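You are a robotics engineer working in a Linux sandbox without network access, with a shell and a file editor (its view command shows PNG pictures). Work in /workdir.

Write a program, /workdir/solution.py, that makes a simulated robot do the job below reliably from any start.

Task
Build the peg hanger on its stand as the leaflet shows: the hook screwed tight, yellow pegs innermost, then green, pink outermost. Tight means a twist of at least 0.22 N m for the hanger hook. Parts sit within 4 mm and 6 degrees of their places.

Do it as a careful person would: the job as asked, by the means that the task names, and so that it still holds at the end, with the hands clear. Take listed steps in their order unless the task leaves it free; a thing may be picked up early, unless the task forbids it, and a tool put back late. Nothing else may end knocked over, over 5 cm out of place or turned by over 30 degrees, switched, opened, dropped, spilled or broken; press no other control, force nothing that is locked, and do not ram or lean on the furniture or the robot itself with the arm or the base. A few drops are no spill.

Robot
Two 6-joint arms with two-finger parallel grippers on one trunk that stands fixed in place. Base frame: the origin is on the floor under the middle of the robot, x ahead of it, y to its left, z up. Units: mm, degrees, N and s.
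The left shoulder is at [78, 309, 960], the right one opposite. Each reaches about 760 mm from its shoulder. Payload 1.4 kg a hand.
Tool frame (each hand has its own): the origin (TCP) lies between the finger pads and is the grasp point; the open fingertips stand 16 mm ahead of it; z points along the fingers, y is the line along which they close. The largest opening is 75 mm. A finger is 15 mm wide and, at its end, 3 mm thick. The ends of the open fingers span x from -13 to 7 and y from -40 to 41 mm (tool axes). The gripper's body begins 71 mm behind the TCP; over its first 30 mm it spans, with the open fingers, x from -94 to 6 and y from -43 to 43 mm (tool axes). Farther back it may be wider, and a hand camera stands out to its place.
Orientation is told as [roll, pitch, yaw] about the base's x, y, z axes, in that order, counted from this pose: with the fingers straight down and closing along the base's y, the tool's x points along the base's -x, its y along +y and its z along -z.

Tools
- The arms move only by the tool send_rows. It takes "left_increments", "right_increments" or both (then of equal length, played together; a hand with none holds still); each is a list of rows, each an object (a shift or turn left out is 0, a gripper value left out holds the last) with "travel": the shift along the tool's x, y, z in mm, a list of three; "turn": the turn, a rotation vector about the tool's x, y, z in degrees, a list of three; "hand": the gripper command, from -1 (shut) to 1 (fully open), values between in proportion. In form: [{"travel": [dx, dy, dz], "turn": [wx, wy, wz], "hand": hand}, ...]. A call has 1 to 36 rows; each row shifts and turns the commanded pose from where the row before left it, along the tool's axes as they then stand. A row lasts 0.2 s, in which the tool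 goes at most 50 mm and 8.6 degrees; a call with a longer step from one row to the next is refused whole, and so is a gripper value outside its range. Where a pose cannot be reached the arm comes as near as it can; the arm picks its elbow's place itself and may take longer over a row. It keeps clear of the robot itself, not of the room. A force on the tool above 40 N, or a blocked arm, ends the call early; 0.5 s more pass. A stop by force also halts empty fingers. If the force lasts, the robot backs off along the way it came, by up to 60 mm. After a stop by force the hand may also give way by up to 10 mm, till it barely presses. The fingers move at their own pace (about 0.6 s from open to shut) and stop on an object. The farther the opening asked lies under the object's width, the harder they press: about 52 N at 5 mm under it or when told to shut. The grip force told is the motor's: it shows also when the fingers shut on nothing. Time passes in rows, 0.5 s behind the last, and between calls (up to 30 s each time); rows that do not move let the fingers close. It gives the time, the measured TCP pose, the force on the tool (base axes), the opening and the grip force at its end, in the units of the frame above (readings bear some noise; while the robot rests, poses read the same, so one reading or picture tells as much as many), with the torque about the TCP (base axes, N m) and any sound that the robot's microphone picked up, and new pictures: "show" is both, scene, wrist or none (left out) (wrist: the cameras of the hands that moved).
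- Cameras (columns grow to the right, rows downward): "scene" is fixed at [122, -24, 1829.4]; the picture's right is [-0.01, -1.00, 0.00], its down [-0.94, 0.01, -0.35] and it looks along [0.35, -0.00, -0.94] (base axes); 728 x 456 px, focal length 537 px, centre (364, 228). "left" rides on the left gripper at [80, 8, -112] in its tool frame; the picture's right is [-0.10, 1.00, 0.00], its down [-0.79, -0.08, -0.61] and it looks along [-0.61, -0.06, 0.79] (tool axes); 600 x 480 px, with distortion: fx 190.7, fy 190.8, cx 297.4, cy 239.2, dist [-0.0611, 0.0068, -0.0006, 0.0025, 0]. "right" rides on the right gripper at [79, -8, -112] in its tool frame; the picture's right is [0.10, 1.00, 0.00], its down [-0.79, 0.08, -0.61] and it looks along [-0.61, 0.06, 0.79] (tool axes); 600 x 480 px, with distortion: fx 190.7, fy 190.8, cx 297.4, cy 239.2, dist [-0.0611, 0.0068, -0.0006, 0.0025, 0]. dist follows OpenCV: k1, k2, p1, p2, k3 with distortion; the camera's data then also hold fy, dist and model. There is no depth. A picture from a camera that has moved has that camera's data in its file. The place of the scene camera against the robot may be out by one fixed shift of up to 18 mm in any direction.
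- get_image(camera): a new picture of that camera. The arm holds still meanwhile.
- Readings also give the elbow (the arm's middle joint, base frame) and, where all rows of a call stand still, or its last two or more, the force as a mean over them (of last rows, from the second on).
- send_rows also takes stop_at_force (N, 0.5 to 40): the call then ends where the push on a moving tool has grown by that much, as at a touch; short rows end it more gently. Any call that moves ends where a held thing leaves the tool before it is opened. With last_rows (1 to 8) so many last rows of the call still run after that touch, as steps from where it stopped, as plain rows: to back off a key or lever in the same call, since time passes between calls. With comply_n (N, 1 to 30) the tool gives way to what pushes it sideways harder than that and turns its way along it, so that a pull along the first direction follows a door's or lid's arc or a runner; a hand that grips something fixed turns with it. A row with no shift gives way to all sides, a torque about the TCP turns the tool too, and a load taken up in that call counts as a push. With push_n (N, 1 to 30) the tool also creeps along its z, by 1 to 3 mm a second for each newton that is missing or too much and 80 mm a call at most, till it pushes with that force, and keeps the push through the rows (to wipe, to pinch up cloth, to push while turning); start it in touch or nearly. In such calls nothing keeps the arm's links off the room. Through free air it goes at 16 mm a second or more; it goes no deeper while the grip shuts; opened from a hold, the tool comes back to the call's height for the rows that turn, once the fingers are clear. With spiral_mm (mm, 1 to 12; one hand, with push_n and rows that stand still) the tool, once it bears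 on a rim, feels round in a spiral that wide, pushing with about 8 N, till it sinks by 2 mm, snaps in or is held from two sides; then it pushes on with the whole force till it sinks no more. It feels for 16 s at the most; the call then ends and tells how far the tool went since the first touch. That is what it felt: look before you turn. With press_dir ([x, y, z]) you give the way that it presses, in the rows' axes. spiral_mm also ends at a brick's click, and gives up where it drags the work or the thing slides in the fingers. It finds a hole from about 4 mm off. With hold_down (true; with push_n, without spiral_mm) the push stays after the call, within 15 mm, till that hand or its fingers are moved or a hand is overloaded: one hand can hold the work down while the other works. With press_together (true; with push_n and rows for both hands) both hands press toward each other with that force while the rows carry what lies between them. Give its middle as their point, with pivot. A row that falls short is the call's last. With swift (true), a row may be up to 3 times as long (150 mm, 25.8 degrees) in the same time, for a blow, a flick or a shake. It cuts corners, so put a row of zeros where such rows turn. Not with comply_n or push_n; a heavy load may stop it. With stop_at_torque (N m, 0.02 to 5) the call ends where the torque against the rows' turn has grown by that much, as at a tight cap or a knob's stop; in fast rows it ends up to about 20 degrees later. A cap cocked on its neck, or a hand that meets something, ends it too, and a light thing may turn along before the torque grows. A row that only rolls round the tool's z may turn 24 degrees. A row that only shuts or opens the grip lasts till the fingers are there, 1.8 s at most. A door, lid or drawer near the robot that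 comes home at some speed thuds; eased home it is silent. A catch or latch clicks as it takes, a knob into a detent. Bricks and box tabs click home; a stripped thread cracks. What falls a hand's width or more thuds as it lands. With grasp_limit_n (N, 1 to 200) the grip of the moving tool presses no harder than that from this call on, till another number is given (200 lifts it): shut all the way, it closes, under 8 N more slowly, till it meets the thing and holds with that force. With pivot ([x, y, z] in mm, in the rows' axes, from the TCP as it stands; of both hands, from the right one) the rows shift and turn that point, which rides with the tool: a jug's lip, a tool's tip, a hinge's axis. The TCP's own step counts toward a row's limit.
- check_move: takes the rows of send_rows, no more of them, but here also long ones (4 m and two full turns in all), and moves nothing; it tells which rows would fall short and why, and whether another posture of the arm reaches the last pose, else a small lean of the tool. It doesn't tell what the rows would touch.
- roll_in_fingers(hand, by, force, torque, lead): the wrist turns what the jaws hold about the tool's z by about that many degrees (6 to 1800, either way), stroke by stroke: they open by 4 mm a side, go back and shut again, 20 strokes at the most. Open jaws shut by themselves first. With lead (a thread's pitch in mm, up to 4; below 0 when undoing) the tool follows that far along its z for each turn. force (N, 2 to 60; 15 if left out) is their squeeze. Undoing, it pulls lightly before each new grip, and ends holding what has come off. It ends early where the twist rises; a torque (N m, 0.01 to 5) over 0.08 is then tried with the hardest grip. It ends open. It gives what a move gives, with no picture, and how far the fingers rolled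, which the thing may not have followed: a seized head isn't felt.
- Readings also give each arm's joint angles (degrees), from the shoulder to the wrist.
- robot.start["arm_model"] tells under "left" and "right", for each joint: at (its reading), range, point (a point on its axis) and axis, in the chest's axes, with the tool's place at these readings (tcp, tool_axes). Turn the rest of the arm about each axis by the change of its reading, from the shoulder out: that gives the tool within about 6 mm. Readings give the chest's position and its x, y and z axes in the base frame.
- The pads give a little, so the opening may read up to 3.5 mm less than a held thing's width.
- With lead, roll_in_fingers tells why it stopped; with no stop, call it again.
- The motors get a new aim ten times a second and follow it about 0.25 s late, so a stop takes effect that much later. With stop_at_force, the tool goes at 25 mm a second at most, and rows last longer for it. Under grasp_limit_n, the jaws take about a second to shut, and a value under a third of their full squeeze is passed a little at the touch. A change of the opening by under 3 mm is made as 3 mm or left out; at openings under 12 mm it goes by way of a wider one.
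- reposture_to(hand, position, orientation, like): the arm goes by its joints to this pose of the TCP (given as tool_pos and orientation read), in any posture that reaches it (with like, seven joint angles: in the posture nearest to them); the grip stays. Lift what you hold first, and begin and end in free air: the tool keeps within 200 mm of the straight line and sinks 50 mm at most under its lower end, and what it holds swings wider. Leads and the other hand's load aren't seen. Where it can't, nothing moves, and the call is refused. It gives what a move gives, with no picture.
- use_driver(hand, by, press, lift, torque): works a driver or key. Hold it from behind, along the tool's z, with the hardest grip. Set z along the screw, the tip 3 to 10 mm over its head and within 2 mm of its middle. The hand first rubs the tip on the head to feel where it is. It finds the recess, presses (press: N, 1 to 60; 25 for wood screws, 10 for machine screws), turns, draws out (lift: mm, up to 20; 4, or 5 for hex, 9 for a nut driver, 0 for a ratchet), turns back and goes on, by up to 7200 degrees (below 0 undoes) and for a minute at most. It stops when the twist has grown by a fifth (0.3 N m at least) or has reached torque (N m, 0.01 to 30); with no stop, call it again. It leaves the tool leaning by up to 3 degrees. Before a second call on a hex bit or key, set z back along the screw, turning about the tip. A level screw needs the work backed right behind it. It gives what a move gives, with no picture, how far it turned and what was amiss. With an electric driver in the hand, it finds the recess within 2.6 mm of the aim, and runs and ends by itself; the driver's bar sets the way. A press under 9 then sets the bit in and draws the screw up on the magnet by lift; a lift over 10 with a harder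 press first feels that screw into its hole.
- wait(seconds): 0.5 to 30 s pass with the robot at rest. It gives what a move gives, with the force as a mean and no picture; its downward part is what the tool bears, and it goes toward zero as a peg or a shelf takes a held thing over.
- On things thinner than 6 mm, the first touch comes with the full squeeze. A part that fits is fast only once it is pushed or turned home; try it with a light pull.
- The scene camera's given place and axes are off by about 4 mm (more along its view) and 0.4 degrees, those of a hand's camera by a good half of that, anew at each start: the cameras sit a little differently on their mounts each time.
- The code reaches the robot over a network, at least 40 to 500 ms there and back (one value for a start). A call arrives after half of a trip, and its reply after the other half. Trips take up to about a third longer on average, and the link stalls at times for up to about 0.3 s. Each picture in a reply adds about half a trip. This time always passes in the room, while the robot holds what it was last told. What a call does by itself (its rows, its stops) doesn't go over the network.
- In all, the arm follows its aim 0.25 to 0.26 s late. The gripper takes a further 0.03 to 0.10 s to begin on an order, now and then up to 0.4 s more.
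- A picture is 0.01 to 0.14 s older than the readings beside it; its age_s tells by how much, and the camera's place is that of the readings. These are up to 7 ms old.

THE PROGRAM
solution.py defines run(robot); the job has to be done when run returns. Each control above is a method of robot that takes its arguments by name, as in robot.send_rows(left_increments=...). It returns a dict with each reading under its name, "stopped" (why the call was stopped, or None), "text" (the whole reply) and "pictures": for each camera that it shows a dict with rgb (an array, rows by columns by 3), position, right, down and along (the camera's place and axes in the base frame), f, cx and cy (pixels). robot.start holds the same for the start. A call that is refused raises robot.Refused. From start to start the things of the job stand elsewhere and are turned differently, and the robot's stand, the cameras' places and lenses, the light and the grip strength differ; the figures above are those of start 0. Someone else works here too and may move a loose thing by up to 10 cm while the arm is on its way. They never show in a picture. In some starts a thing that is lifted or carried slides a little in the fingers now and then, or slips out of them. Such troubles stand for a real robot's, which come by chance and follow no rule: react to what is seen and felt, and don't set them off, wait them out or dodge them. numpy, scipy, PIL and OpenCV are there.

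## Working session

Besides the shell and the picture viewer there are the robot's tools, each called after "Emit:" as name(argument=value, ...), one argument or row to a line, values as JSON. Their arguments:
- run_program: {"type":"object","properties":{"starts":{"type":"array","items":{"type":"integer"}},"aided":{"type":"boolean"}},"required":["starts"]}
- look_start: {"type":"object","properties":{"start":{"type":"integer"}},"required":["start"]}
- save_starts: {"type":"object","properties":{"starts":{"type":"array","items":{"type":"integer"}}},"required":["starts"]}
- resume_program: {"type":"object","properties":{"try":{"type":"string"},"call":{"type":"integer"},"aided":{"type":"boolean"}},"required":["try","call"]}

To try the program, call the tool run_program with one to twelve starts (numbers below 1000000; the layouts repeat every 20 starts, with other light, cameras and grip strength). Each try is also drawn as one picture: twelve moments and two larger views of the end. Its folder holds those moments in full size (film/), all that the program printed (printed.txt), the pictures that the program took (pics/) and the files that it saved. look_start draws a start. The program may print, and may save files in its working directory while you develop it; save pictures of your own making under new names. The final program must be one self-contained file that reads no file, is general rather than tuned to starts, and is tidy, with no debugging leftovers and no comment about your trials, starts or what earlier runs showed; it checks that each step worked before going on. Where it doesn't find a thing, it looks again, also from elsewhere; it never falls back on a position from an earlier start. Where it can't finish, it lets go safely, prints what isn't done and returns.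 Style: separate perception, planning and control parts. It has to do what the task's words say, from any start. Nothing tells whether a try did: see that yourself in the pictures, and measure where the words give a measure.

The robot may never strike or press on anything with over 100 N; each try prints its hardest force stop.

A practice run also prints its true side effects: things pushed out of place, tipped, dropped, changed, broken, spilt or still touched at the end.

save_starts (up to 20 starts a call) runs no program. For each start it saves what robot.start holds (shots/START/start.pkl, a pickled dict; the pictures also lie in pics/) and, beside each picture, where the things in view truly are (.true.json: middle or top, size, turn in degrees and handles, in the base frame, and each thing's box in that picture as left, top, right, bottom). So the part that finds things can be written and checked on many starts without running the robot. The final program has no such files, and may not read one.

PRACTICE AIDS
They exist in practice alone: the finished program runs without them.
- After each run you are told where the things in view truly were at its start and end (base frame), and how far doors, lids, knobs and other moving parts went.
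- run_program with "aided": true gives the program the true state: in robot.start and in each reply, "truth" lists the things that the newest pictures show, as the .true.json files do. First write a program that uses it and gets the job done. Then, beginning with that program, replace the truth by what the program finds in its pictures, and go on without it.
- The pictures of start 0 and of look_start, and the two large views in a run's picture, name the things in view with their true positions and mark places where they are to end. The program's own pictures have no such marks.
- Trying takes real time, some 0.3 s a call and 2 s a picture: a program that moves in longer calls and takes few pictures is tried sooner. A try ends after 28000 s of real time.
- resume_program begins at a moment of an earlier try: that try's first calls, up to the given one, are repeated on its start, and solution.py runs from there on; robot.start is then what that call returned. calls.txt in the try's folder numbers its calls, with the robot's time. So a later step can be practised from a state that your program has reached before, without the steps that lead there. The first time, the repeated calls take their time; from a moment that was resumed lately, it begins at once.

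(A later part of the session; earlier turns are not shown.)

View /workdir/v/a277.png

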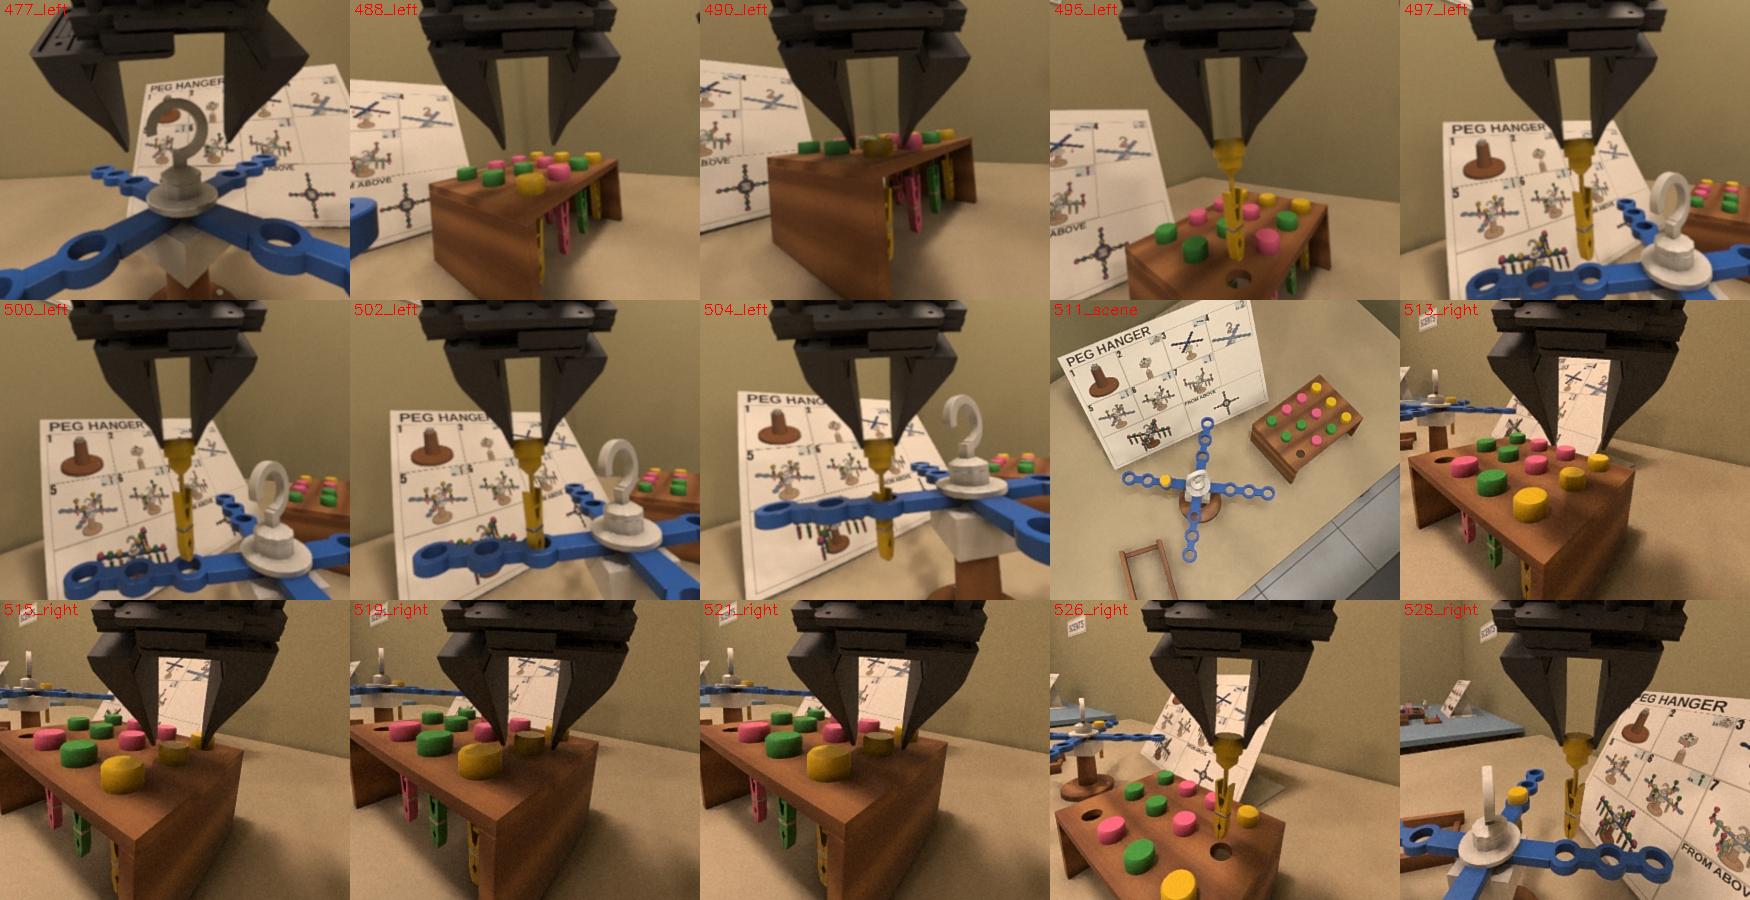

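View /workdir/v/a278.png

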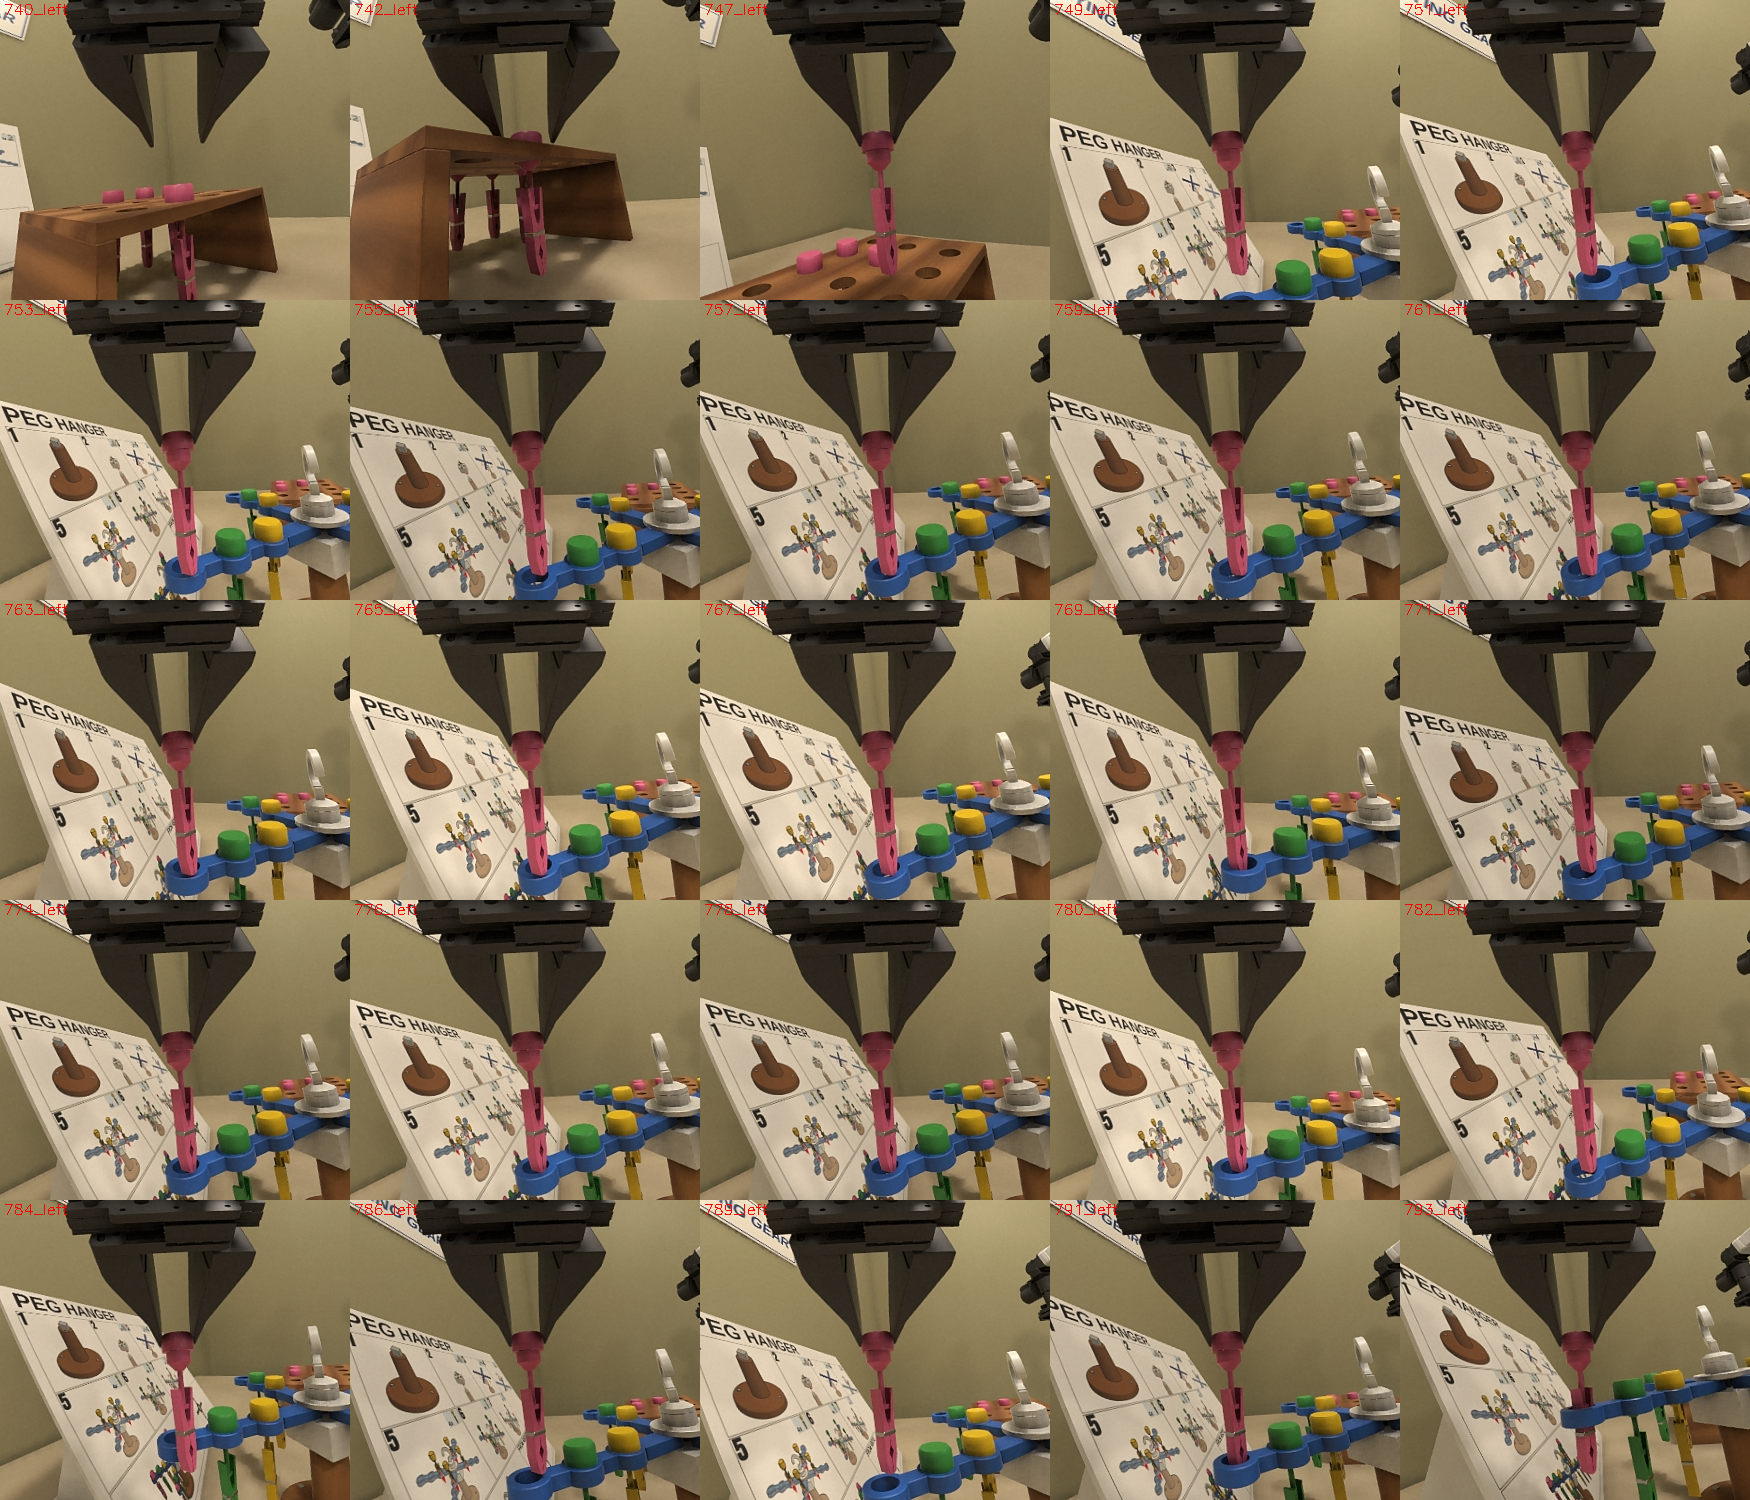

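View /workdir/v/a299.png

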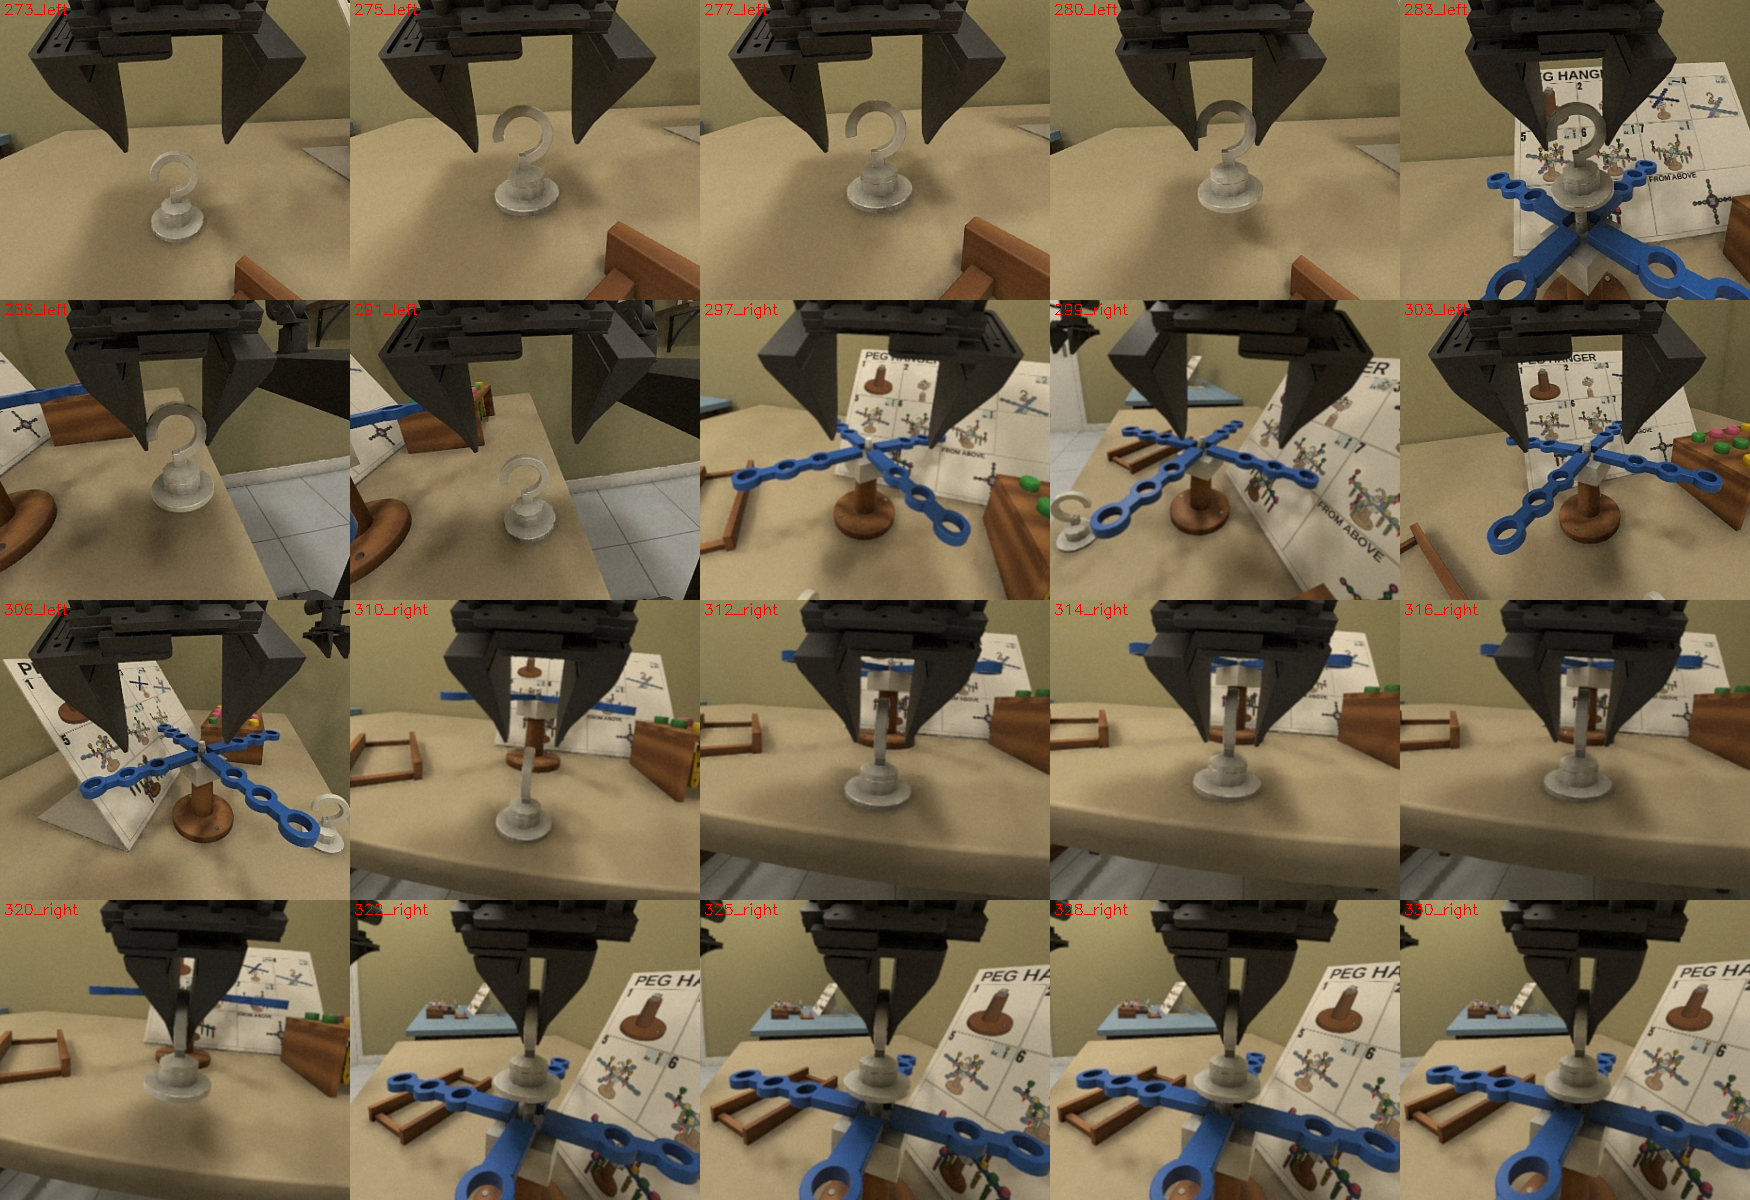

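```bash
cd /workdir && sed -n 500,514p runs/070_start277/calls.txt | cut -c1-260; echo; grep -n "def hang_peg" -A95 solution.py | head -190
```

```text
500 1414.9 s get_image
501 1418.7 s send_rows
502 1418.8 s get_image
503 1422.8 s send_rows
504 1423.0 s get_image
505 1426.9 s send_rows
506 1427.1 s get_image
507 1429.9 s send_rows
508 1431.8 s send_rows
509 1433.6 s send_rows
510 1436.7 s send_rows
511 1436.8 s get_image
512 1444.8 s send_rows
513 1444.9 s get_image
514 1449.3 s send_rows
```

```bash
cd /workdir && cat src/g_job.py
```

```text
# ======================================================================================
# The job
# ======================================================================================

PARKED = np.array([-55.0, 5, 95, 80, 90, 0])
QUARTERS, ALL_ROUND = range(0, 360, 90), range(0, 360, 15)
# Where a hand goes to look, told for the left one: x, y, z, heading and tilt.
FIRST_LOOKOUTS = ((370, 250, 960, 0, 35), (450, 330, 930, -50, 30), (400, 110, 910, -15, 40))
MORE_LOOKOUTS = ((560, 300, 930, -10, 40), (520, 170, 1000, -20, 15), (430, 30, 1000, -45, 10), (430, 420, 930, 25, 30))
# The same, from the foot of the stand.
HANGER_LOOKOUTS = ((-110, 40, 200, -10, 35), (-10, 130, 200, -65, 35))
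# The torque read includes the joints' friction, so the hook is pulled well past the 0.22 N m that make it tight.
SNUG, TIGHT, AMPLY_TIGHT = 0.2, 0.35, 0.48
# How far the hub can turn either way on its tenon, how far an outer peg may lie round from its place (a degree is 2.6 mm),
# and by how much the arms may differ in that.
HUB_PLAY, ASKEW, OUT_OF_LINE = 1.9, 0.9, 1.4
# A peg so far from the middle of a ring cannot be in it.
BESIDE_RING = 13.0


def peg_seat(base, x, y, z):
    return Seat(base, [at(x, y, z + PEG_HEAD, yaw) for yaw in ALL_ROUND], PEG_LENGTH - PEG_HEAD, -PEG_LENGTH * Z, doubt=8)


@contextlib.contextmanager
def noting_snags(carry, place):
    """Notes the arm's posture with the thing at this place, and drops the note if the work there goes well."""
    carry.limb.snags.append(carry.limb.rough_joints(place @ carry.grasp.tool))
    yield
    carry.limb.snags.pop()


@dataclass
class Step:
    """One step of the job: how to tell that it is done, how to work on it, and how many goes it may take."""
    name: str
    done: callable
    work: callable
    goes: int


class Job:
    def __init__(self, robot):
        self.robot, self.world = robot, World(robot.start)
        self.planner = Planner(self.world)
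        self.hands = {side: Hand(robot, self.world, side) for side in self.world.limbs}
        new = self.world.new
        self.leaflet, self.rack, self.stand = new(LEAFLET, "white"), new(RACK, "wood"), new(STAND, "wood", loose=False)
        self.hub, self.hook, self.rails = new(HUB, "white"), new(HOOK, "white"), new(RAILS, "wood")
        self.arms = [new(ARM, "blue") for _ in range(4)]
        self.pegs = {colour: [new(PEG, colour) for _ in range(4)] for colour in PEG_COLOURS}
        self.holes = [peg_seat(self.rack, x, y, RACK_TOP) for x, y in RACK_HOLES]
        self.tenon = Seat(self.stand, [at(z=POST_TOP, yaw=yaw) for yaw in QUARTERS], TENON_TOP - POST_TOP, np.zeros(3))
        self.sockets = [Seat(self.hub, [at(yaw=yaw) @ at(SOCKET - TONGUE, 0, HUB_TOP + ARM_THICK)],
                             -TONGUE_END - ARM_THICK, np.array([TONGUE, 0, TONGUE_END])) for yaw in QUARTERS]
        self.stud = Seat(self.hub, [at(z=STUD_TOP - 1.5, yaw=yaw) for yaw in ALL_ROUND], 1.5, np.zeros(3), screw=70)
        self.rings = {colour: [peg_seat(arm, x, 0, 0) for arm in self.arms] for colour, x in zip(PEG_COLOURS, RINGS)}
        self.outer_rings = self.rings[PEG_COLOURS[-1]]
        self.surveyed = self.inspected = self.tight = False
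        self.screwed, self.dragged, self.truings = 0.0, [], 0
        self.latest, self.fumbles, self.absences = None, 0, 0

    # ---- The leaflet's steps

    def steps(self):
        def mounting(name, things, seats, spare=()):
            locked = not spare and self.screwed > 150
            return Step(name, lambda: locked or all(map(self.world.filled, seats)), lambda: self.mount(things, seats, spare),
                        10 + 5 * len(seats))

        yield Step("find the parts", lambda: self.surveyed, self.survey, 4)
        yield mounting("put the hub on the stand", [self.hub], [self.tenon])
        yield mounting("put the arms into the hub", self.arms, self.sockets)
        yield Step("check the arms", lambda: self.inspected or self.hook.holder or self.screwed, self.inspect, 8)
        yield mounting("put the hook on the hub", [self.hook], [self.stud])
        yield Step("screw the hook tight", lambda: self.tight, self.tighten, 10)
        for colour, pegs in self.pegs.items():
            yield mounting(f"hang the {colour} pegs", pegs, self.rings[colour], self.holes)
        yield Step("check the hanger", lambda: self.inspected, self.inspect, 14)
        yield Step("set the hanger square", lambda: self.tight and not self.crooked(), self.true_up, 6)

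    def open_steps(self):
        return [step for step in self.steps() if not step.done()]

    def build(self):
        """Works on the first open step, and after a setback gets clear and goes on, until all is done or one will not go."""
        goes, trouble = collections.Counter(), None
        for step in iter(lambda: next(iter(self.open_steps()), None), None):
            goes[step.name] += 1
            if goes[step.name] > step.goes or isinstance(trouble, Ruin):
                print(f"Cannot {step.name}: {trouble or 'it does not come right'}.")
                break
            DUMP(f"{step.name.replace(' ', '_')}_{goes[step.name]}")
            trouble = self.attempt(step.work)
        for _ in range(4):
            if not self.attempt(self.finish):
                break
        for step in self.open_steps():
            print("Not done:", step.name)

    def attempt(self, work):
        """Does some work and gives the setback that it met, if any; a refused call or a failed sum counts as one."""
        try:
            self.recover()
            work()
        except Exception as setback:
            LOG("SETBACK", setback)
            return setback

    def finish(self):
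        for thing in self.things_held():
            self.lay_aside(self.hands[thing.holder.side], thing)
        for hand in self.hands.values():
            self.park(hand)

    def next_seat(self, seats, things):
        """The seat to fill next: opposite a filled one, to keep the hanger level, or else the farthest."""
        world = self.world
        supply = np.mean([world.pose(thing)[:3, 3] for thing in things if thing.place is not None], axis=0)

        def urgency(seat):
            spot = apply(world.pose(seat.base), seat.poses[0][:3, 3])
            opposite = seats[(seats.index(seat) + 2) % len(seats)]
            return world.occupant(seat) is not None, world.filled(opposite), spot[0] + 0.3 * norm(spot - supply)

        return max((seat for seat in seats if not world.filled(seat)), key=urgency)

    def mount(self, things, seats, spare):
        """Carries one of the things to the next seat or, where no single grasp will do, a stage nearer to it."""
        world = self.world
        carry, held = None, next((thing for thing in self.things_held()), None)
        if not held:
            self.find(things)
            if all(map(world.filled, seats)):
                return
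        seat = self.next_seat(seats, things)
        if not held and world.occupant(seat) and not self.inspected:
            return self.inspect()
        if not held:
            free = [world.occupant(seat)] if world.occupant(seat) else [thing for thing in things if thing.seat not in seats]
            carry = self.plan(free, seat, spare)
            with noting_snags(carry, world.pinched(carry.thing)):
                self.pick(carry)
            held = carry.thing
        if not carry or not self.still_possible(carry):
            carry = self.plan([held], seat, spare, Grasp(inverse(world.grip(held)), held.holder.opening + 1, 1.3))
        with noting_snags(carry, carry.goal.pose):
            self.place(carry)

    def things_held(self):
        return [thing for thing in self.world.things if thing.holder]

    def plan(self, things, seat, stopovers, grip=None):
        carry = self.planner.plan(things, seat, [other for other in stopovers if not self.world.occupant(other)], grip)
        if carry is None:
            if not grip:
                self.seek_anew(things)
            raise Setback(f"no way to bring the {things[0]} to its place")
        LOG("PLAN", carry.thing, carry.limb.side, carry.score, carry.grasp.width, self.world.pose(carry.thing)[:3, 3], carry.goal.pose[:3, 3], carry.goal.seat is seat, (carry.goal.pose @ carry.grasp.tool)[:3, 2])
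        return carry

    def still_possible(self, carry):
        """Whether the thing sits in the fingers about as planned."""
        grip = self.world.grip(carry.thing)
        slip = between(carry.grasp.tool, inverse(grip))
        LOG("grip", slip)
        return norm(slip[:3]) < 4 and norm(slip[3:]) < 5 and np.isfinite(
            ease(carry.limb, (carry.goal.pose @ inverse(grip))[None], carry.goal.depth)[0])

    def recover(self):
        """Gets both hands into free air; a thing that has given trouble time and again is laid aside."""
        for hand in self.hands.values():
            held = self.world.held_by(hand.limb)
            if held and hand.limb.opening < 3:
                self.world.forget(held)
            elif held and held.part is PEG and hand.refuge is not None:
                self.leave_threaded(held)
            held = self.world.held_by(hand.limb)
            if hand.refuge is not None:
                if not held:
                    hand.fingers(min(FULL_OPENING, max(hand.limb.opening + 10, 30)))
                hand.withdraw()
            self.fumbles += bool(held)
            if held and self.fumbles > 2:
                self.lay_aside(hand, held)

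    def leave_threaded(self, peg):
        """Gives a held peg up to a ring or hole that it is deep in: drawn back, its handles would catch under the rim."""
        world = self.world
        for seat in self.holes + sum(self.rings.values(), []):
            if seat.base.place is not None and not world.occupant(seat):
                miss, place = world.misfit(peg, seat)[0], world.pose(peg)
                if norm(miss[:2]) < BESIDE_RING and -10 < miss[2] < 22:
                    world.put(peg, at(*place[:3, 3] - miss, yaw_of(place)), spread(1.5, 3), world.locate(seat.base))
                    peg.seat, self.inspected = seat, False
                    return

    # ---- The hook

    def tighten(self):
        """Screws the hook down by quarter turns, with a new grip for each."""
        world, hand = self.world, self.hands["left"]
        for stroke in range(32):
            hook = world.pose(self.hook)
            upright = at(*hook[:3, 3], yaw_of(hook))
            grasp = max(TURNING_GRASPS, key=lambda grasp: free_turn(hand.limb, upright @ grasp.tool, hook[:3, 3]))
            tool = upright @ grasp.tool
            refuge = shifted(tool, 1.4 * way_in(tool))
            if not stroke:
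                self.go(hand, refuge, FULL_OPENING)
                self.look_at_hanger(hand, self.hook)
            hand.refuge = hand.limb.joints_for(refuge)
            hand.glide(tool, 12 if stroke else 8, calming=7)
            hand.correct()
            for attempt in range(3):
                seen = self.look_at_hanger(hand, self.hook)[self.hook]
                tool = pose(upright[:3, :3], world.pose(self.hook)[:3, 3]) @ grasp.tool
                LOG("hook", self.screwed, (inverse(world.pose(self.hub)) @ world.pose(self.hook))[:3, 3], between(hand.tool(), tool), yaw_of(world.pose(self.hub)))
                if norm(between(hand.tool(), tool)[:3]) < 2.2 + 0.5 * attempt:
                    break
                hand.settle(tool, 1.5, 2, tries=2)
            if not hand.grasp(grasp.width):
                if seen is False and self.screwed < 360:
                    self.screwed = 0.0
                    self.lose(self.hook, "has come off the hub")
                raise Setback("the hook was missed by the fingers")
            self.stroke(hand, grasp)
            hand.relax()
            hand.fingers(FULL_OPENING)
            if self.tight:
                return self.retire(hand, self.hook)
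        raise Setback("the hook does not come tight")

    def stroke(self, hand, grasp):
        """Turns the hook as far as the arm can swing, or until it is tight.

        The hook drags the hub to the end of its play, which tells how the tenon under it is turned.
        """
        world, before = self.world, hand.tool()
        self.dragged.append(world.pose(self.hub))
        centre = world.pose(self.hook)[:3, 3]
        height = apply(inverse(world.pose(self.hub)), centre)[2]
        try:
            hand.turn(centre, -np.clip(free_turn(hand.limb, before, centre) - 12, 2, 95), 2.5, SNUG)
        except Resistance:
            hub = world.pose(self.hub)
            end = yaw_of(hub) + np.median([yaw_of(inverse(hub) @ other) for other in self.dragged])
            world.orient(self.stand, end + HUB_PLAY, self.rack)
            self.tight = self.pull_tight(hand, centre)
        finally:
            angle = -between(before, hand.tool())[5]
            self.screwed += angle
            hub = world.locate(self.hub)
            local = at(z=max(HOOK_HOME, height - THREAD_PITCH * angle / 360),
                       yaw=yaw_of(inverse(hub[0]) @ hand.tool() @ inverse(grasp.tool)))
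            world.put(self.hook, hub[0] @ local, (0.5, 0.5, 0.7, 0.7, 0.7, 3), hub)
            self.hook.seat = self.stud
            LOG("stroke", angle, hand.reply[hand.side + "_torque"], hand.reply[hand.side + "_ft_force"])

    def pull_tight(self, hand, centre):
        """Turns on by small steps while the torque rises; False if it does not, or the arm can go no farther."""
        torques = []
        while len(torques) < 14 and free_turn(hand.limb, hand.tool(), centre) > 3:
            hand.turn(centre, -2, 0)
            torques.append(hand.reply[hand.side + "_torque"][2])
            LOG("pull", torques[-1], hand.limb.opening)
            if min(torques[-2:]) > TIGHT and (torques[-1] > AMPLY_TIGHT or sum(np.greater(torques, TIGHT)) > 4):
                return True
        return False

    # ---- Squaring up

    def askew(self):
        """For each arm, by how many degrees its outer ring lies round from its place."""
        back = inverse(at(*self.world.pose(self.hub)[:3, 3], yaw_of(self.world.pose(self.stand))))
        rings = {arm: apply(back @ self.world.pose(arm), RINGS[-1] * X) @ arm.seat.poses[0][:3, :3] for arm in self.arms if arm.seat}
        return {arm: np.arctan2(y, x) / RAD for arm, (x, y, _) in rings.items()}

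    def centring(self):
        """The turn that brings the hanger as a whole closest to square."""
        angles = self.askew().values()
        return -(max(angles) + min(angles)) / 2

    def crooked(self):
        """Whether an outer peg is off its place; with each go at it, a little more of the 4 mm allowed is let pass."""
        return any(abs(angle) > ASKEW + 0.1 * self.truings for angle in self.askew().values())

    def true_up(self):
        """Takes hold of an outer peg where it hangs, to straighten the hanger; if an arm is out of line, of its peg."""
        askew = self.askew()
        angles = list(askew.values())
        odd = max(askew, key=lambda arm: abs(askew[arm] - np.median(angles))) if np.ptp(angles) > OUT_OF_LINE else None
< truncated lines 295-416 >
... counts as lost."""
        world, parts = self.world, self.hanger()
        looks = [self.look_at_hanger(hand, *parts) for hand in self.visits(HANGER_LOOKOUTS, world.pose(self.stand)[:3, 3])]
        for part in parts:
            verdicts = [seen[part] for seen in looks]
            LOG("INSPECT", part, verdicts)
            if part.part is PEG or not self.screwed:
                if False in verdicts and True not in verdicts:
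                    self.lose(part, "is no longer in its place")
                if world.stack(part) == [part]:
                    world.judge(part)
        if self.tight:
            self.look_down(self.overview())
            LOG("ABOVE", np.array(list(self.askew().values())), np.array([yaw_of(world.pose(arm)) for arm in self.arms]).round())
        self.inspected = True

    def find(self, things):
        """Looks for those things whose place is unknown, from above and then with each hand."""
        if all(thing.place is not None for thing in things):
            return
        LOG("FIND", [str(thing) for thing in things if thing.place is None])
        for view in itertools.chain([self.overview()], self.tour(MORE_LOOKOUTS), self.tour(FIRST_LOOKOUTS)):
            self.search(view, fallen=True)
            if all(thing.place is not None for thing in things):
                return
        raise Setback(f"the {next(thing for thing in things if thing.place is None)} is nowhere to be seen")

    def seek_anew(self, things):
        """Looks over the whole table again, and trusts nothing that was seen of those things that lie loose."""
        for thing in things:
            if not thing.seat:
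                self.world.forget(thing)
        for view in itertools.chain([self.overview()], self.tour(FIRST_LOOKOUTS)):
            self.search(view, fallen=True)

    def look(self, hand, *things, passing=()):
        """Takes a hand's picture, seeks the stand and these things in it, and measures some others in passing."""
        self.latest, sought = hand.view(), (self.stand, *things)
        things = dict.fromkeys(thing for thing in (*sought, *passing) if thing and thing.place is not None)
        return {thing: self.world.measure(self.latest, thing, KNOCK if thing in sought else None) for thing in things}

    def look_at_hanger(self, hand, *things):
        """The same for the hanger, which sits loosely on the stand and may have rocked, as may its arms."""
        frame = [thing for thing in self.hanger() if thing.part in (HUB, ARM)]
        for thing in frame:
            if thing is self.hub:
                self.world.jostle(thing, (0.1, 0.1, 0.1, 0.7, 0.7, 1))
            else:
                self.world.jostle(thing, (0.05, 0.05, 0.05, 0.1, 0.1, 0.4), TONGUE * X)
        if self.tight:
            self.world.align(self.hub, self.stand, HUB_PLAY)
        seen = self.look(hand, *things, passing=frame[::-1])
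        verdicts = [seen[thing] for thing in frame]
        self.absences = self.absences + 1 if self.screwed and False in verdicts and True not in verdicts else 0
        if self.absences:
            raise (Ruin if self.absences > 2 else Setback)("the hanger is not on its stand")
        return seen

    def look_down(self, view):
        """Measures the finished hanger in a picture from above, which alone tells well how its arms point."""
        world = self.world
        world.jostle(self.hub, (0.1, 0.1, 0.1, 0.5, 0.5, 2))
        for arm in self.arms:
            world.jostle(arm, (0.2, 0.2, 0, 0, 0, 1.7), TONGUE * X)
        for thing in (self.rack, *self.hanger()):
            if thing.part is PEG:
                world.jostle(thing, (1, 1, 0, 0, 0, 0))
                world.tie(thing, thing.seat, 1.2)
            world.measure(view, thing)

    def look_at_seat(self, hand, seat, thing=None):
        """The same for a seat and the thing in it, or for a thing on the table."""
        if seat and seat not in self.holes:
            return self.look_at_hanger(hand, seat.base, thing)
        return self.look(hand, seat.base if seat else thing, passing=[thing] + self.nearby(thing) if thing else ())

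    def lose(self, thing, why):
        """Forgets where a thing was, hunts the latest picture for it, and breaks off the step."""
        self.world.forget(thing)
        self.search(self.latest, fallen=True)
        raise Setback(f"the {thing} {why}")

    def nearby(self, thing, count=2):
        place = self.world.pose(thing)[:3, 3]
        others = [other for other in self.world.known(thing, self.leaflet, self.rails) if not other.holder]
        return sorted(others, key=lambda other: norm(self.world.pose(other)[:3, 3] - place))[:count]

    def hanger(self):
        """The parts that are on the stand, the hub first."""
        return self.world.stack(self.stand)[1:]

    # ---- Moving

    def go(self, hand, tool, opening=None):
        for other in self.hands.values():
            if other is not hand:
                self.park(other)
        self.travel(hand, hand.limb.joints_for(tool), opening)

    def travel(self, hand, joints, opening=None):
        waypoints = self.planner.route(hand.limb, joints, opening)
        if waypoints is None:
            raise Setback("no clear way")
        hand.sweep(waypoints, opening)

    def park(self, hand):
        if np.abs(hand.target - PARKED).max() > 3:
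            self.travel(hand, PARKED)

    @staticmethod
    def standoff(tool, thing):
        """Where an empty hand waits before it takes the thing at this pose, and after it lets go."""
        return shifted(tool, way_in(tool) * (1 if thing.part in (PEG, ARM) else 1.4))

    def retire(self, hand, thing):
        hand.refuge = hand.limb.joints_for(self.standoff(hand.tool(), thing))
        hand.withdraw()

    def pick(self, carry):
        hand, thing, seat = self.hands[carry.limb.side], carry.thing, carry.thing.seat
        place = self.take_hold(carry)
        if seat and thing.part is PEG:
            self.draw(hand, thing, place)
        hand.withdraw()
        if not carry.grasp.threaded:
            self.check_grip(hand, thing)

    def take_hold(self, carry):
        """Lines the fingers up on a thing by sight and shuts them; gives the pose that the thing had."""
        world, hand, thing, grasp = self.world, self.hands[carry.limb.side], carry.thing, carry.grasp
        planned, seat = world.pinched(thing) @ grasp.tool, thing.seat
        away = way_out(seat.depth if seat else 0, planned)
        self.go(hand, self.standoff(planned, thing), self.planner.opening(thing, grasp))
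        hand.refuge = hand.target
        for attempt in range(5):
            seen = self.look_at_seat(hand, seat, thing)[thing]
            if not attempt and (seen is False or not (seen or seat)):
                self.lose(thing, "is not where it was")
            goal = world.pinched(thing) @ grasp.tool
            if seat and thing.part is PEG:
                goal = pose(planned[:3, :3], goal[:3, 3])
            moved, miss = between(planned, goal), between(hand.tool(), goal)
            LOG("pick", miss, moved)
            if seen is False or norm(moved[:3]) > (14 if attempt else 8) or norm(moved[3:]) > 8:
                raise Setback(f"the {thing} has moved")
            if not attempt:
                hand.settle(shifted(goal, 5 * Z), 4, 4, tries=1)
            elif norm(miss[:2]) > 1.5 + 0.3 * attempt or abs(miss[2]) > 1 + 0.3 * attempt:
                hand.settle(goal, 1.8, 1.5)
            else:
                break
        if not hand.grasp(grasp.width):
            self.lose(thing, "was missed by the fingers")
        self.fumbles = 0
        place, tool = world.pinched(thing), hand.tool()
        centred = shifted(place, tool[:3, 1] * (tool[:3, 1] @ (tool[:3, 3] - (place @ grasp.tool)[:3, 3])))
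        world.put(thing, centred, spread(1.2, 2), world.locate(thing), hand.limb)
        hand.refuge = hand.limb.joints_for(shifted(tool, place[:3, 3] - centred[:3, 3] + away))
        return place

    def draw(self, hand, peg, home):
        """Eases a peg's handles up into its hole; off the middle, they catch under the rim."""
        def lacking(rise):
            return apply(home, (rise - PEG_HANDLES) * Z) - apply(self.world.pose(peg), -PEG_HANDLES * Z)

        for attempt in range(6):
            hand.glide(shifted(hand.tool(), lacking(12)), 3, calming=4)
            hand.correct()
            LOG("draw", attempt, lacking(12))
            hand.glide(shifted(hand.tool(), lacking(28)), 0.7, calming=3, wobble=1.2 + 0.6 * attempt)
            LOG("draw", attempt, lacking(28), hand.reply[hand.side + "_ft_force"])
            if lacking(23)[2] < 0:
                return
        raise Setback(f"the {peg} does not come out")

    def check_grip(self, hand, thing, seat=None, shift=SLIP):
        self.look_at_seat(hand, seat)
        grip, seen = self.world.grip(thing), self.world.measure(self.latest, thing, shift)
        if hand.limb.opening < 3 or seen is False and shift is SLIP or norm(between(grip, self.world.grip(thing))[3:]) > SWING:
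            raise Setback(f"the {thing} is not in the fingers as it should be")

    def place(self, carry):
        world, hand, thing, seat = self.world, self.hands[carry.limb.side], carry.thing, carry.goal.seat
        if seat:
            local = min(seat.poses, key=lambda local: norm(between(world.pose(seat.base) @ local, carry.goal.pose)))
            self.insert(hand, thing, seat, local)
            if seat.base in self.arms:
                self.centre(hand, thing, seat)
        else:
            self.set_down(hand, carry)
        self.let_go(carry, seat)

    def let_go(self, carry, seat):
        """Leaves a thing in its seat, the hook after a first turn, or on the table, and sees that it stays."""
        world, hand, thing = self.world, self.hands[carry.limb.side], carry.thing
        place, jacobian = world.locate(thing)
        world.put(thing, place, spread(1.2, 2), (place, jacobian))
        thing.seat, self.inspected = seat, False
        if seat is self.stud:
            self.screwed, self.dragged = 0.0, []
            self.stroke(hand, carry.grasp)
        hand.relax()
        hand.fingers(self.planner.opening(thing, carry.grasp))
        if thing in self.hanger():
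            world.jostle(self.hub, (0.3, 0.3, 0.2, 1.5, 1.5, 1))
        self.retire(hand, thing)
        if self.look_at_seat(hand, seat, thing)[thing] is False:
            self.lose(thing, "did not stay where it was put")
        LOG("PLACED", thing, between(carry.goal.pose, world.pose(thing)))
        if seat:
            world.judge(thing)

    def set_down(self, hand, carry):
        thing, goal = carry.thing, carry.goal.pose
        tool = goal @ inverse(self.world.grip(thing))
        self.go(hand, shifted(tool, 0.7 * way_out(0, tool)))
        hand.refuge = hand.target
        if not carry.grasp.threaded:
            self.check_grip(hand, thing)
        hand.glide(shifted(goal, -2 * Z) @ inverse(self.world.grip(thing)), 4, 1)

    def lay_aside(self, hand, thing):
        """Lets a held thing down on a free part of the table, where it has to be found anew.

        Once it touches, the grip is eased, so that it turns between the pads until it lies.
        """
        tool, sinking = self.planner.resting_place(hand.limb, thing)
        above = shifted(tool, way_in(tool))
        if norm(between(hand.tool(), above)) > 50:
            self.go(hand, above)
        hand.refuge = hand.target
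        hand.glide(tool)
        self.world.forget(thing)
        try:
            hand.glide(shifted(tool, -sinking * Z), 3, calming=4, grasp_limit_n=2)
        finally:
            hand.fingers(FULL_OPENING, grasp_limit_n=200)
        hand.withdraw()

    def insert(self, hand, thing, seat, local):
        """Lines a held thing up over its seat by sight, and works it in with a light touch."""
        world, peg = self.world, thing.part is PEG

        def home():
            return world.pose(seat.base) @ local

        def tool_for(place, rise, probe=np.zeros(6)):
            return place @ nudge(at(*seat.tip + rise * Z), probe) @ at(*-seat.tip) @ inverse(world.grip(thing))

        def tip_miss():
            return apply(inverse(home()) @ world.pose(thing), seat.tip) - seat.tip

        def astray():
            """Whether the thing has slid off the seat's mouth."""
            at_mouth = seat.tip + max(0, seat.depth - tip_miss()[2]) * Z
            return norm((apply(inverse(home()) @ world.pose(thing), at_mouth) - seat.tip)[:2]) > (BESIDE_RING if peg else seat.doubt + 0.8)

        def hover(slack):
            for attempt in range(4):
                hand.settle(tool_for(home(), seat.depth + 8), slack, 3.5, apply(home(), seat.tip + (seat.depth + 8) * Z), 2)
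                self.check_grip(hand, thing, seat)
                LOG("hover", tip_miss(), between(home(), world.pose(thing))[3:])
                if norm(tip_miss()[:2]) < slack + 0.3 * attempt:
                    break
            return home()

        def sink(aim, rise, stride, probes):
            """Goes down until the tip is no higher than this; where it is held up, goes on with the next probe.

            A ring gives way to a peg, so a peg keeps to its first aim.
            """
            for stall, probe in enumerate(probes):
                before = np.inf
                while tip_miss()[2] < before - 2:
                    before = tip_miss()[2]
                    tool = tool_for(aim if peg else home(), max(rise, before - stride), probe)
                    hand.glide(tool, stride / 6, (not peg) + stall / 2, 5)
                    self.check_grip(hand, thing, seat, PIVOT)
                    LOG("sink", stall, tip_miss(), between(home(), world.pose(thing))[3:], between(aim, home()))
                    if astray():
                        return False
                    if tip_miss()[2] < rise + (4 if peg else 2.5):
                        return True
            return False

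        bearings = rot(np.outer(137 * np.arange(10), Z)) @ X
        spiral = [np.r_[0.6 * np.sqrt(n) * bearing, 0, 0, (0, 0, 2, -2)[n % 4] * (1 + n // 4)] for n, bearing in enumerate(bearings)]
        rocking = (np.r_[tip_miss()[:2], 0, 2.2 * bearing] for bearing in bearings)
        self.go(hand, tool_for(home(), seat.depth + 18))
        hand.refuge = hand.target
        self.check_grip(hand, thing, seat)
        for first in range(0, len(spiral), 2):
            aim = hover({PEG: 2.2, HOOK: 1}.get(thing.part, 1.5))
            if sink(aim, max(seat.depth - (9 if peg else 6), 0), 20 if peg else 16, spiral[first:first + 2]):
                if sink(aim, 0, 14 + seat.depth / 3.5, spiral[:6 if peg else 1]) or not peg and sink(aim, 0, 5, rocking):
                    return
                break
        raise Setback(f"the {thing} does not go in")


def run(robot):
    Job(robot).build()


def DUMP(*arguments):
    pass
```

```bash
cd /workdir && ls runs/070_start277/pics | grep -E '^(49|50|51)[0-9]_' | tr '\n' ' '; echo; sed -n 484,516p runs/070_start277/calls.txt; sed -n 290,420p src/g_job.py
```

```text
490_left.json 490_left.png 495_left.json 495_left.png 497_left.json 497_left.png 500_left.json 500_left.png 502_left.json 502_left.png 504_left.json 504_left.png 511_scene.json 511_scene.png 513_right.json 513_right.png 515_right.json 515_right.png 519_right.json 519_right.png 
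484 1371.6 s send_rows
485 1371.7 s get_image
486 1376.0 s send_rows
487 1376.2 s get_image
488 1379.7 s send_rows
489 1382.7 s send_rows
490 1382.8 s get_image
491 1385.0 s send_rows
492 1387.8 s send_rows
493 1395.3 s send_rows
494 1399.3 s send_rows
495 1399.4 s get_image
496 1407.9 s send_rows
497 1408.0 s get_image
498 1411.8 s send_rows
499 1414.8 s send_rows
500 1414.9 s get_image
501 1418.7 s send_rows
502 1418.8 s get_image
503 1422.8 s send_rows
504 1423.0 s get_image
505 1426.9 s send_rows
506 1427.1 s get_image
507 1429.9 s send_rows
508 1431.8 s send_rows
509 1433.6 s send_rows
510 1436.7 s send_rows
511 1436.8 s get_image
512 1444.8 s send_rows
513 1444.9 s get_image
514 1449.3 s send_rows
515 1449.4 s get_image
516 1452.7 s send_rows
    def true_up(self):
        """Takes hold of an outer peg where it hangs, to straighten the hanger; if an arm is out of line, of its peg."""
        askew = self.askew()
        angles = list(askew.values())
        odd = max(askew, key=lambda arm: abs(askew[arm] - np.median(angles))) if np.ptp(angles) > OUT_OF_LINE else None
        LOG("TRUE UP", np.array(angles), odd and self.arms.index(odd))
        carry = self.planner.handle([self.world.occupant(ring) for ring in self.outer_rings if odd in (None, ring.base)])
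        if carry is None:
            raise Setback("no way to take hold of the hanger")
        hand, peg, ring = self.hands[carry.limb.side], carry.thing, carry.thing.seat
        with noting_snags(carry, self.world.pose(peg)):
            self.take_hold(carry)
            if odd:
                self.steer(hand, peg, ring, lambda: self.pulling(odd))
                hand.relax()
            self.steer(hand, peg, ring, self.centring)
            self.let_go(carry, ring)
        self.truings += 1

    def pulling(self, arm):
        """The turn that takes the hanger to the end of its play, and this arm a little farther, into line with the rest."""
        askew = self.askew()
        own, rest = askew.pop(arm), np.median(list(askew.values()))
        side, lacking = np.sign(rest - own), abs(rest - own)
        return side * (max(HUB_PLAY - side * rest, 0) + min(lacking, 1)) if lacking > OUT_OF_LINE / 3 else 0

    def steer(self, hand, peg, ring, wanted):
        """Looks and swings the hanger by the turn that is then wanted, until hardly any is or the hand is held back."""
        for _ in range(6):
            self.check_grip(hand, peg, ring, PIVOT)
            self.look_down(self.scene())
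            LOG("tie", self.world.misfit(peg, ring)[0], np.array(list(self.askew().values())))
            self.world.tie(peg, ring, 3)
            LOG("askew", self.arms.index(ring.base), np.array(list(self.askew().values())), wanted(), hand.lag())
            if abs(wanted()) < ASKEW / 4 or norm(hand.lag()) > 4:
                return
            self.swing(hand, peg, wanted())

    def centre(self, hand, peg, ring):
        """Leaves the hanger in the middle of its play, where the next touch turns it rather than twists an arm."""
        self.world.jostle(self.hub, (0, 0, 0, 0, 0, 2))
        self.world.tie(peg, ring, 3)
        if abs(self.centring()) > ASKEW / 2:
            self.swing(hand, peg, np.clip(self.centring(), *both(HUB_PLAY)))

    def swing(self, hand, peg, angle):
        """Turns the hanger on its stand, with a peg in its ring for a handle."""
        spot, centre = self.world.pose(peg), self.world.pose(self.hub)[:3, 3]
        before, shift = hand.tool(), between(spot, swung(spot, centre, angle))[:3]
        hand.glide(shifted(hand.limb.chain(hand.target)[0], shift), 2, calming=6)
        self.world.swing(self.hub, angle * np.clip(between(before, hand.tool())[:3] @ shift / (shift @ shift), 0, 1))

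    # ---- Looking

    def search(self, view, fallen=False):
        """Hunts a picture for all things whose place is unknown: where they belong or, if asked, lying anyhow."""
        world = self.world
        for thing in (self.leaflet, self.rack, self.stand):
            world.discover(view, [thing], thing.part.rests)
        for thing in (self.hub, self.hook):
            world.discover(view, [thing], [at()])
        if self.surveyed:
            world.discover(view, self.arms, [at(z=ARM_THICK)], support=self.rails)
            for things, seat in [([self.hub], self.tenon), *((self.arms, socket) for socket in self.sockets), ([self.hook], self.stud)]:
                world.expect(view, things, seat)
        else:
            world.discover(view, self.arms, [at(z=RAIL_TOP + ARM_THICK)])
        world.read_holes(view, self.holes + (sum(self.rings.values(), []) if self.tight else []), self.pegs)
        for things in ([self.hub], self.arms, [self.hook], *self.pegs.values()) if fallen else ():
            for support in [None] + [self.rack] * (self.rack.place is not None):
                world.discover(view, things, things[0].part.rests, PROPPED, support)

    def scene(self):
        return self.world.view("scene", self.robot.get_image(camera="scene")["pictures"]["scene"])

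    def overview(self):
        for hand in self.hands.values():
            self.park(hand)
        return self.scene()

    def visits(self, lookouts, origin=(0, 0, 0)):
        """Brings each hand in turn to each of these places."""
        for side, sign in (("right", -1), ("left", 1)):
            hand = self.hands[side]
            for x, y, z, heading, tilt in lookouts:
                self.go(hand, lookout(hand.limb, np.add(origin, (x, sign * y, z)), sign * heading, tilt), FULL_OPENING)
                yield hand

    def tour(self, lookouts):
        """Hand pictures from these places; known things are measured in them, or forgotten if they are not there."""
        world = self.world
        for hand in self.visits(lookouts):
            view = hand.view()
            for thing in sorted(world.known(self.rails), key=lambda thing: (thing is not self.stand, thing.part is PEG)):
                if thing.place is not None and norm(world.pose(thing)[:3, 3] - view.told[:3, 3]) < 480 + thing.part.body.radius:
                    if world.measure(view, thing, None if thing.seat in self.holes else KNOCK) is False:
                        if thing.loose and not thing.seat:
                            world.forget(thing)
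            yield view

    def survey(self):
        world = self.world
        self.search(self.scene())
        for hand in self.hands.values():
            hand.sweep([PARKED])
        self.search(self.scene())
        for view in self.tour(FIRST_LOOKOUTS):
            world.calibrate(view)
            self.search(view)
        self.find([self.stand, self.rack, self.hub, self.hook, *self.arms, *itertools.chain(*self.pegs.values())])
        self.study_stand(self.hands["left"])
        middle = np.mean([world.pose(arm)[:3, 3] for arm in self.arms], axis=0)
        world.put(self.rails, at(*middle[:2], TABLE, yaw_of(world.pose(self.arms[0]))), RESTING, world.locate(self.arms[0]))
        self.surveyed = True

    def study_stand(self, hand):
        for index, heading in enumerate((-20, -55)):
            self.go(hand, lookout(hand.limb, self.world.pose(self.stand)[:3, 3] + (TENON_TOP + 35) * Z, heading, 35), FULL_OPENING)
            view = hand.view()
            if not self.world.measure(view, self.stand, KNOCK):
                raise Setback("the stand is not where it seemed")
            if not index:
                self.world.square_up(view, self.stand)
            LOG("STAND", self.world.pose(self.stand)[:3, 3], yaw_of(self.world.pose(self.stand)))

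    def inspect(self):
        """Looks at the hanger from all sides; a part that no picture shows in its place counts as lost."""
        world, parts = self.world, self.hanger()
        looks = [self.look_at_hanger(hand, *parts) for hand in self.visits(HANGER_LOOKOUTS, world.pose(self.stand)[:3, 3])]
        for part in parts:
            verdicts = [seen[part] for seen in looks]
```

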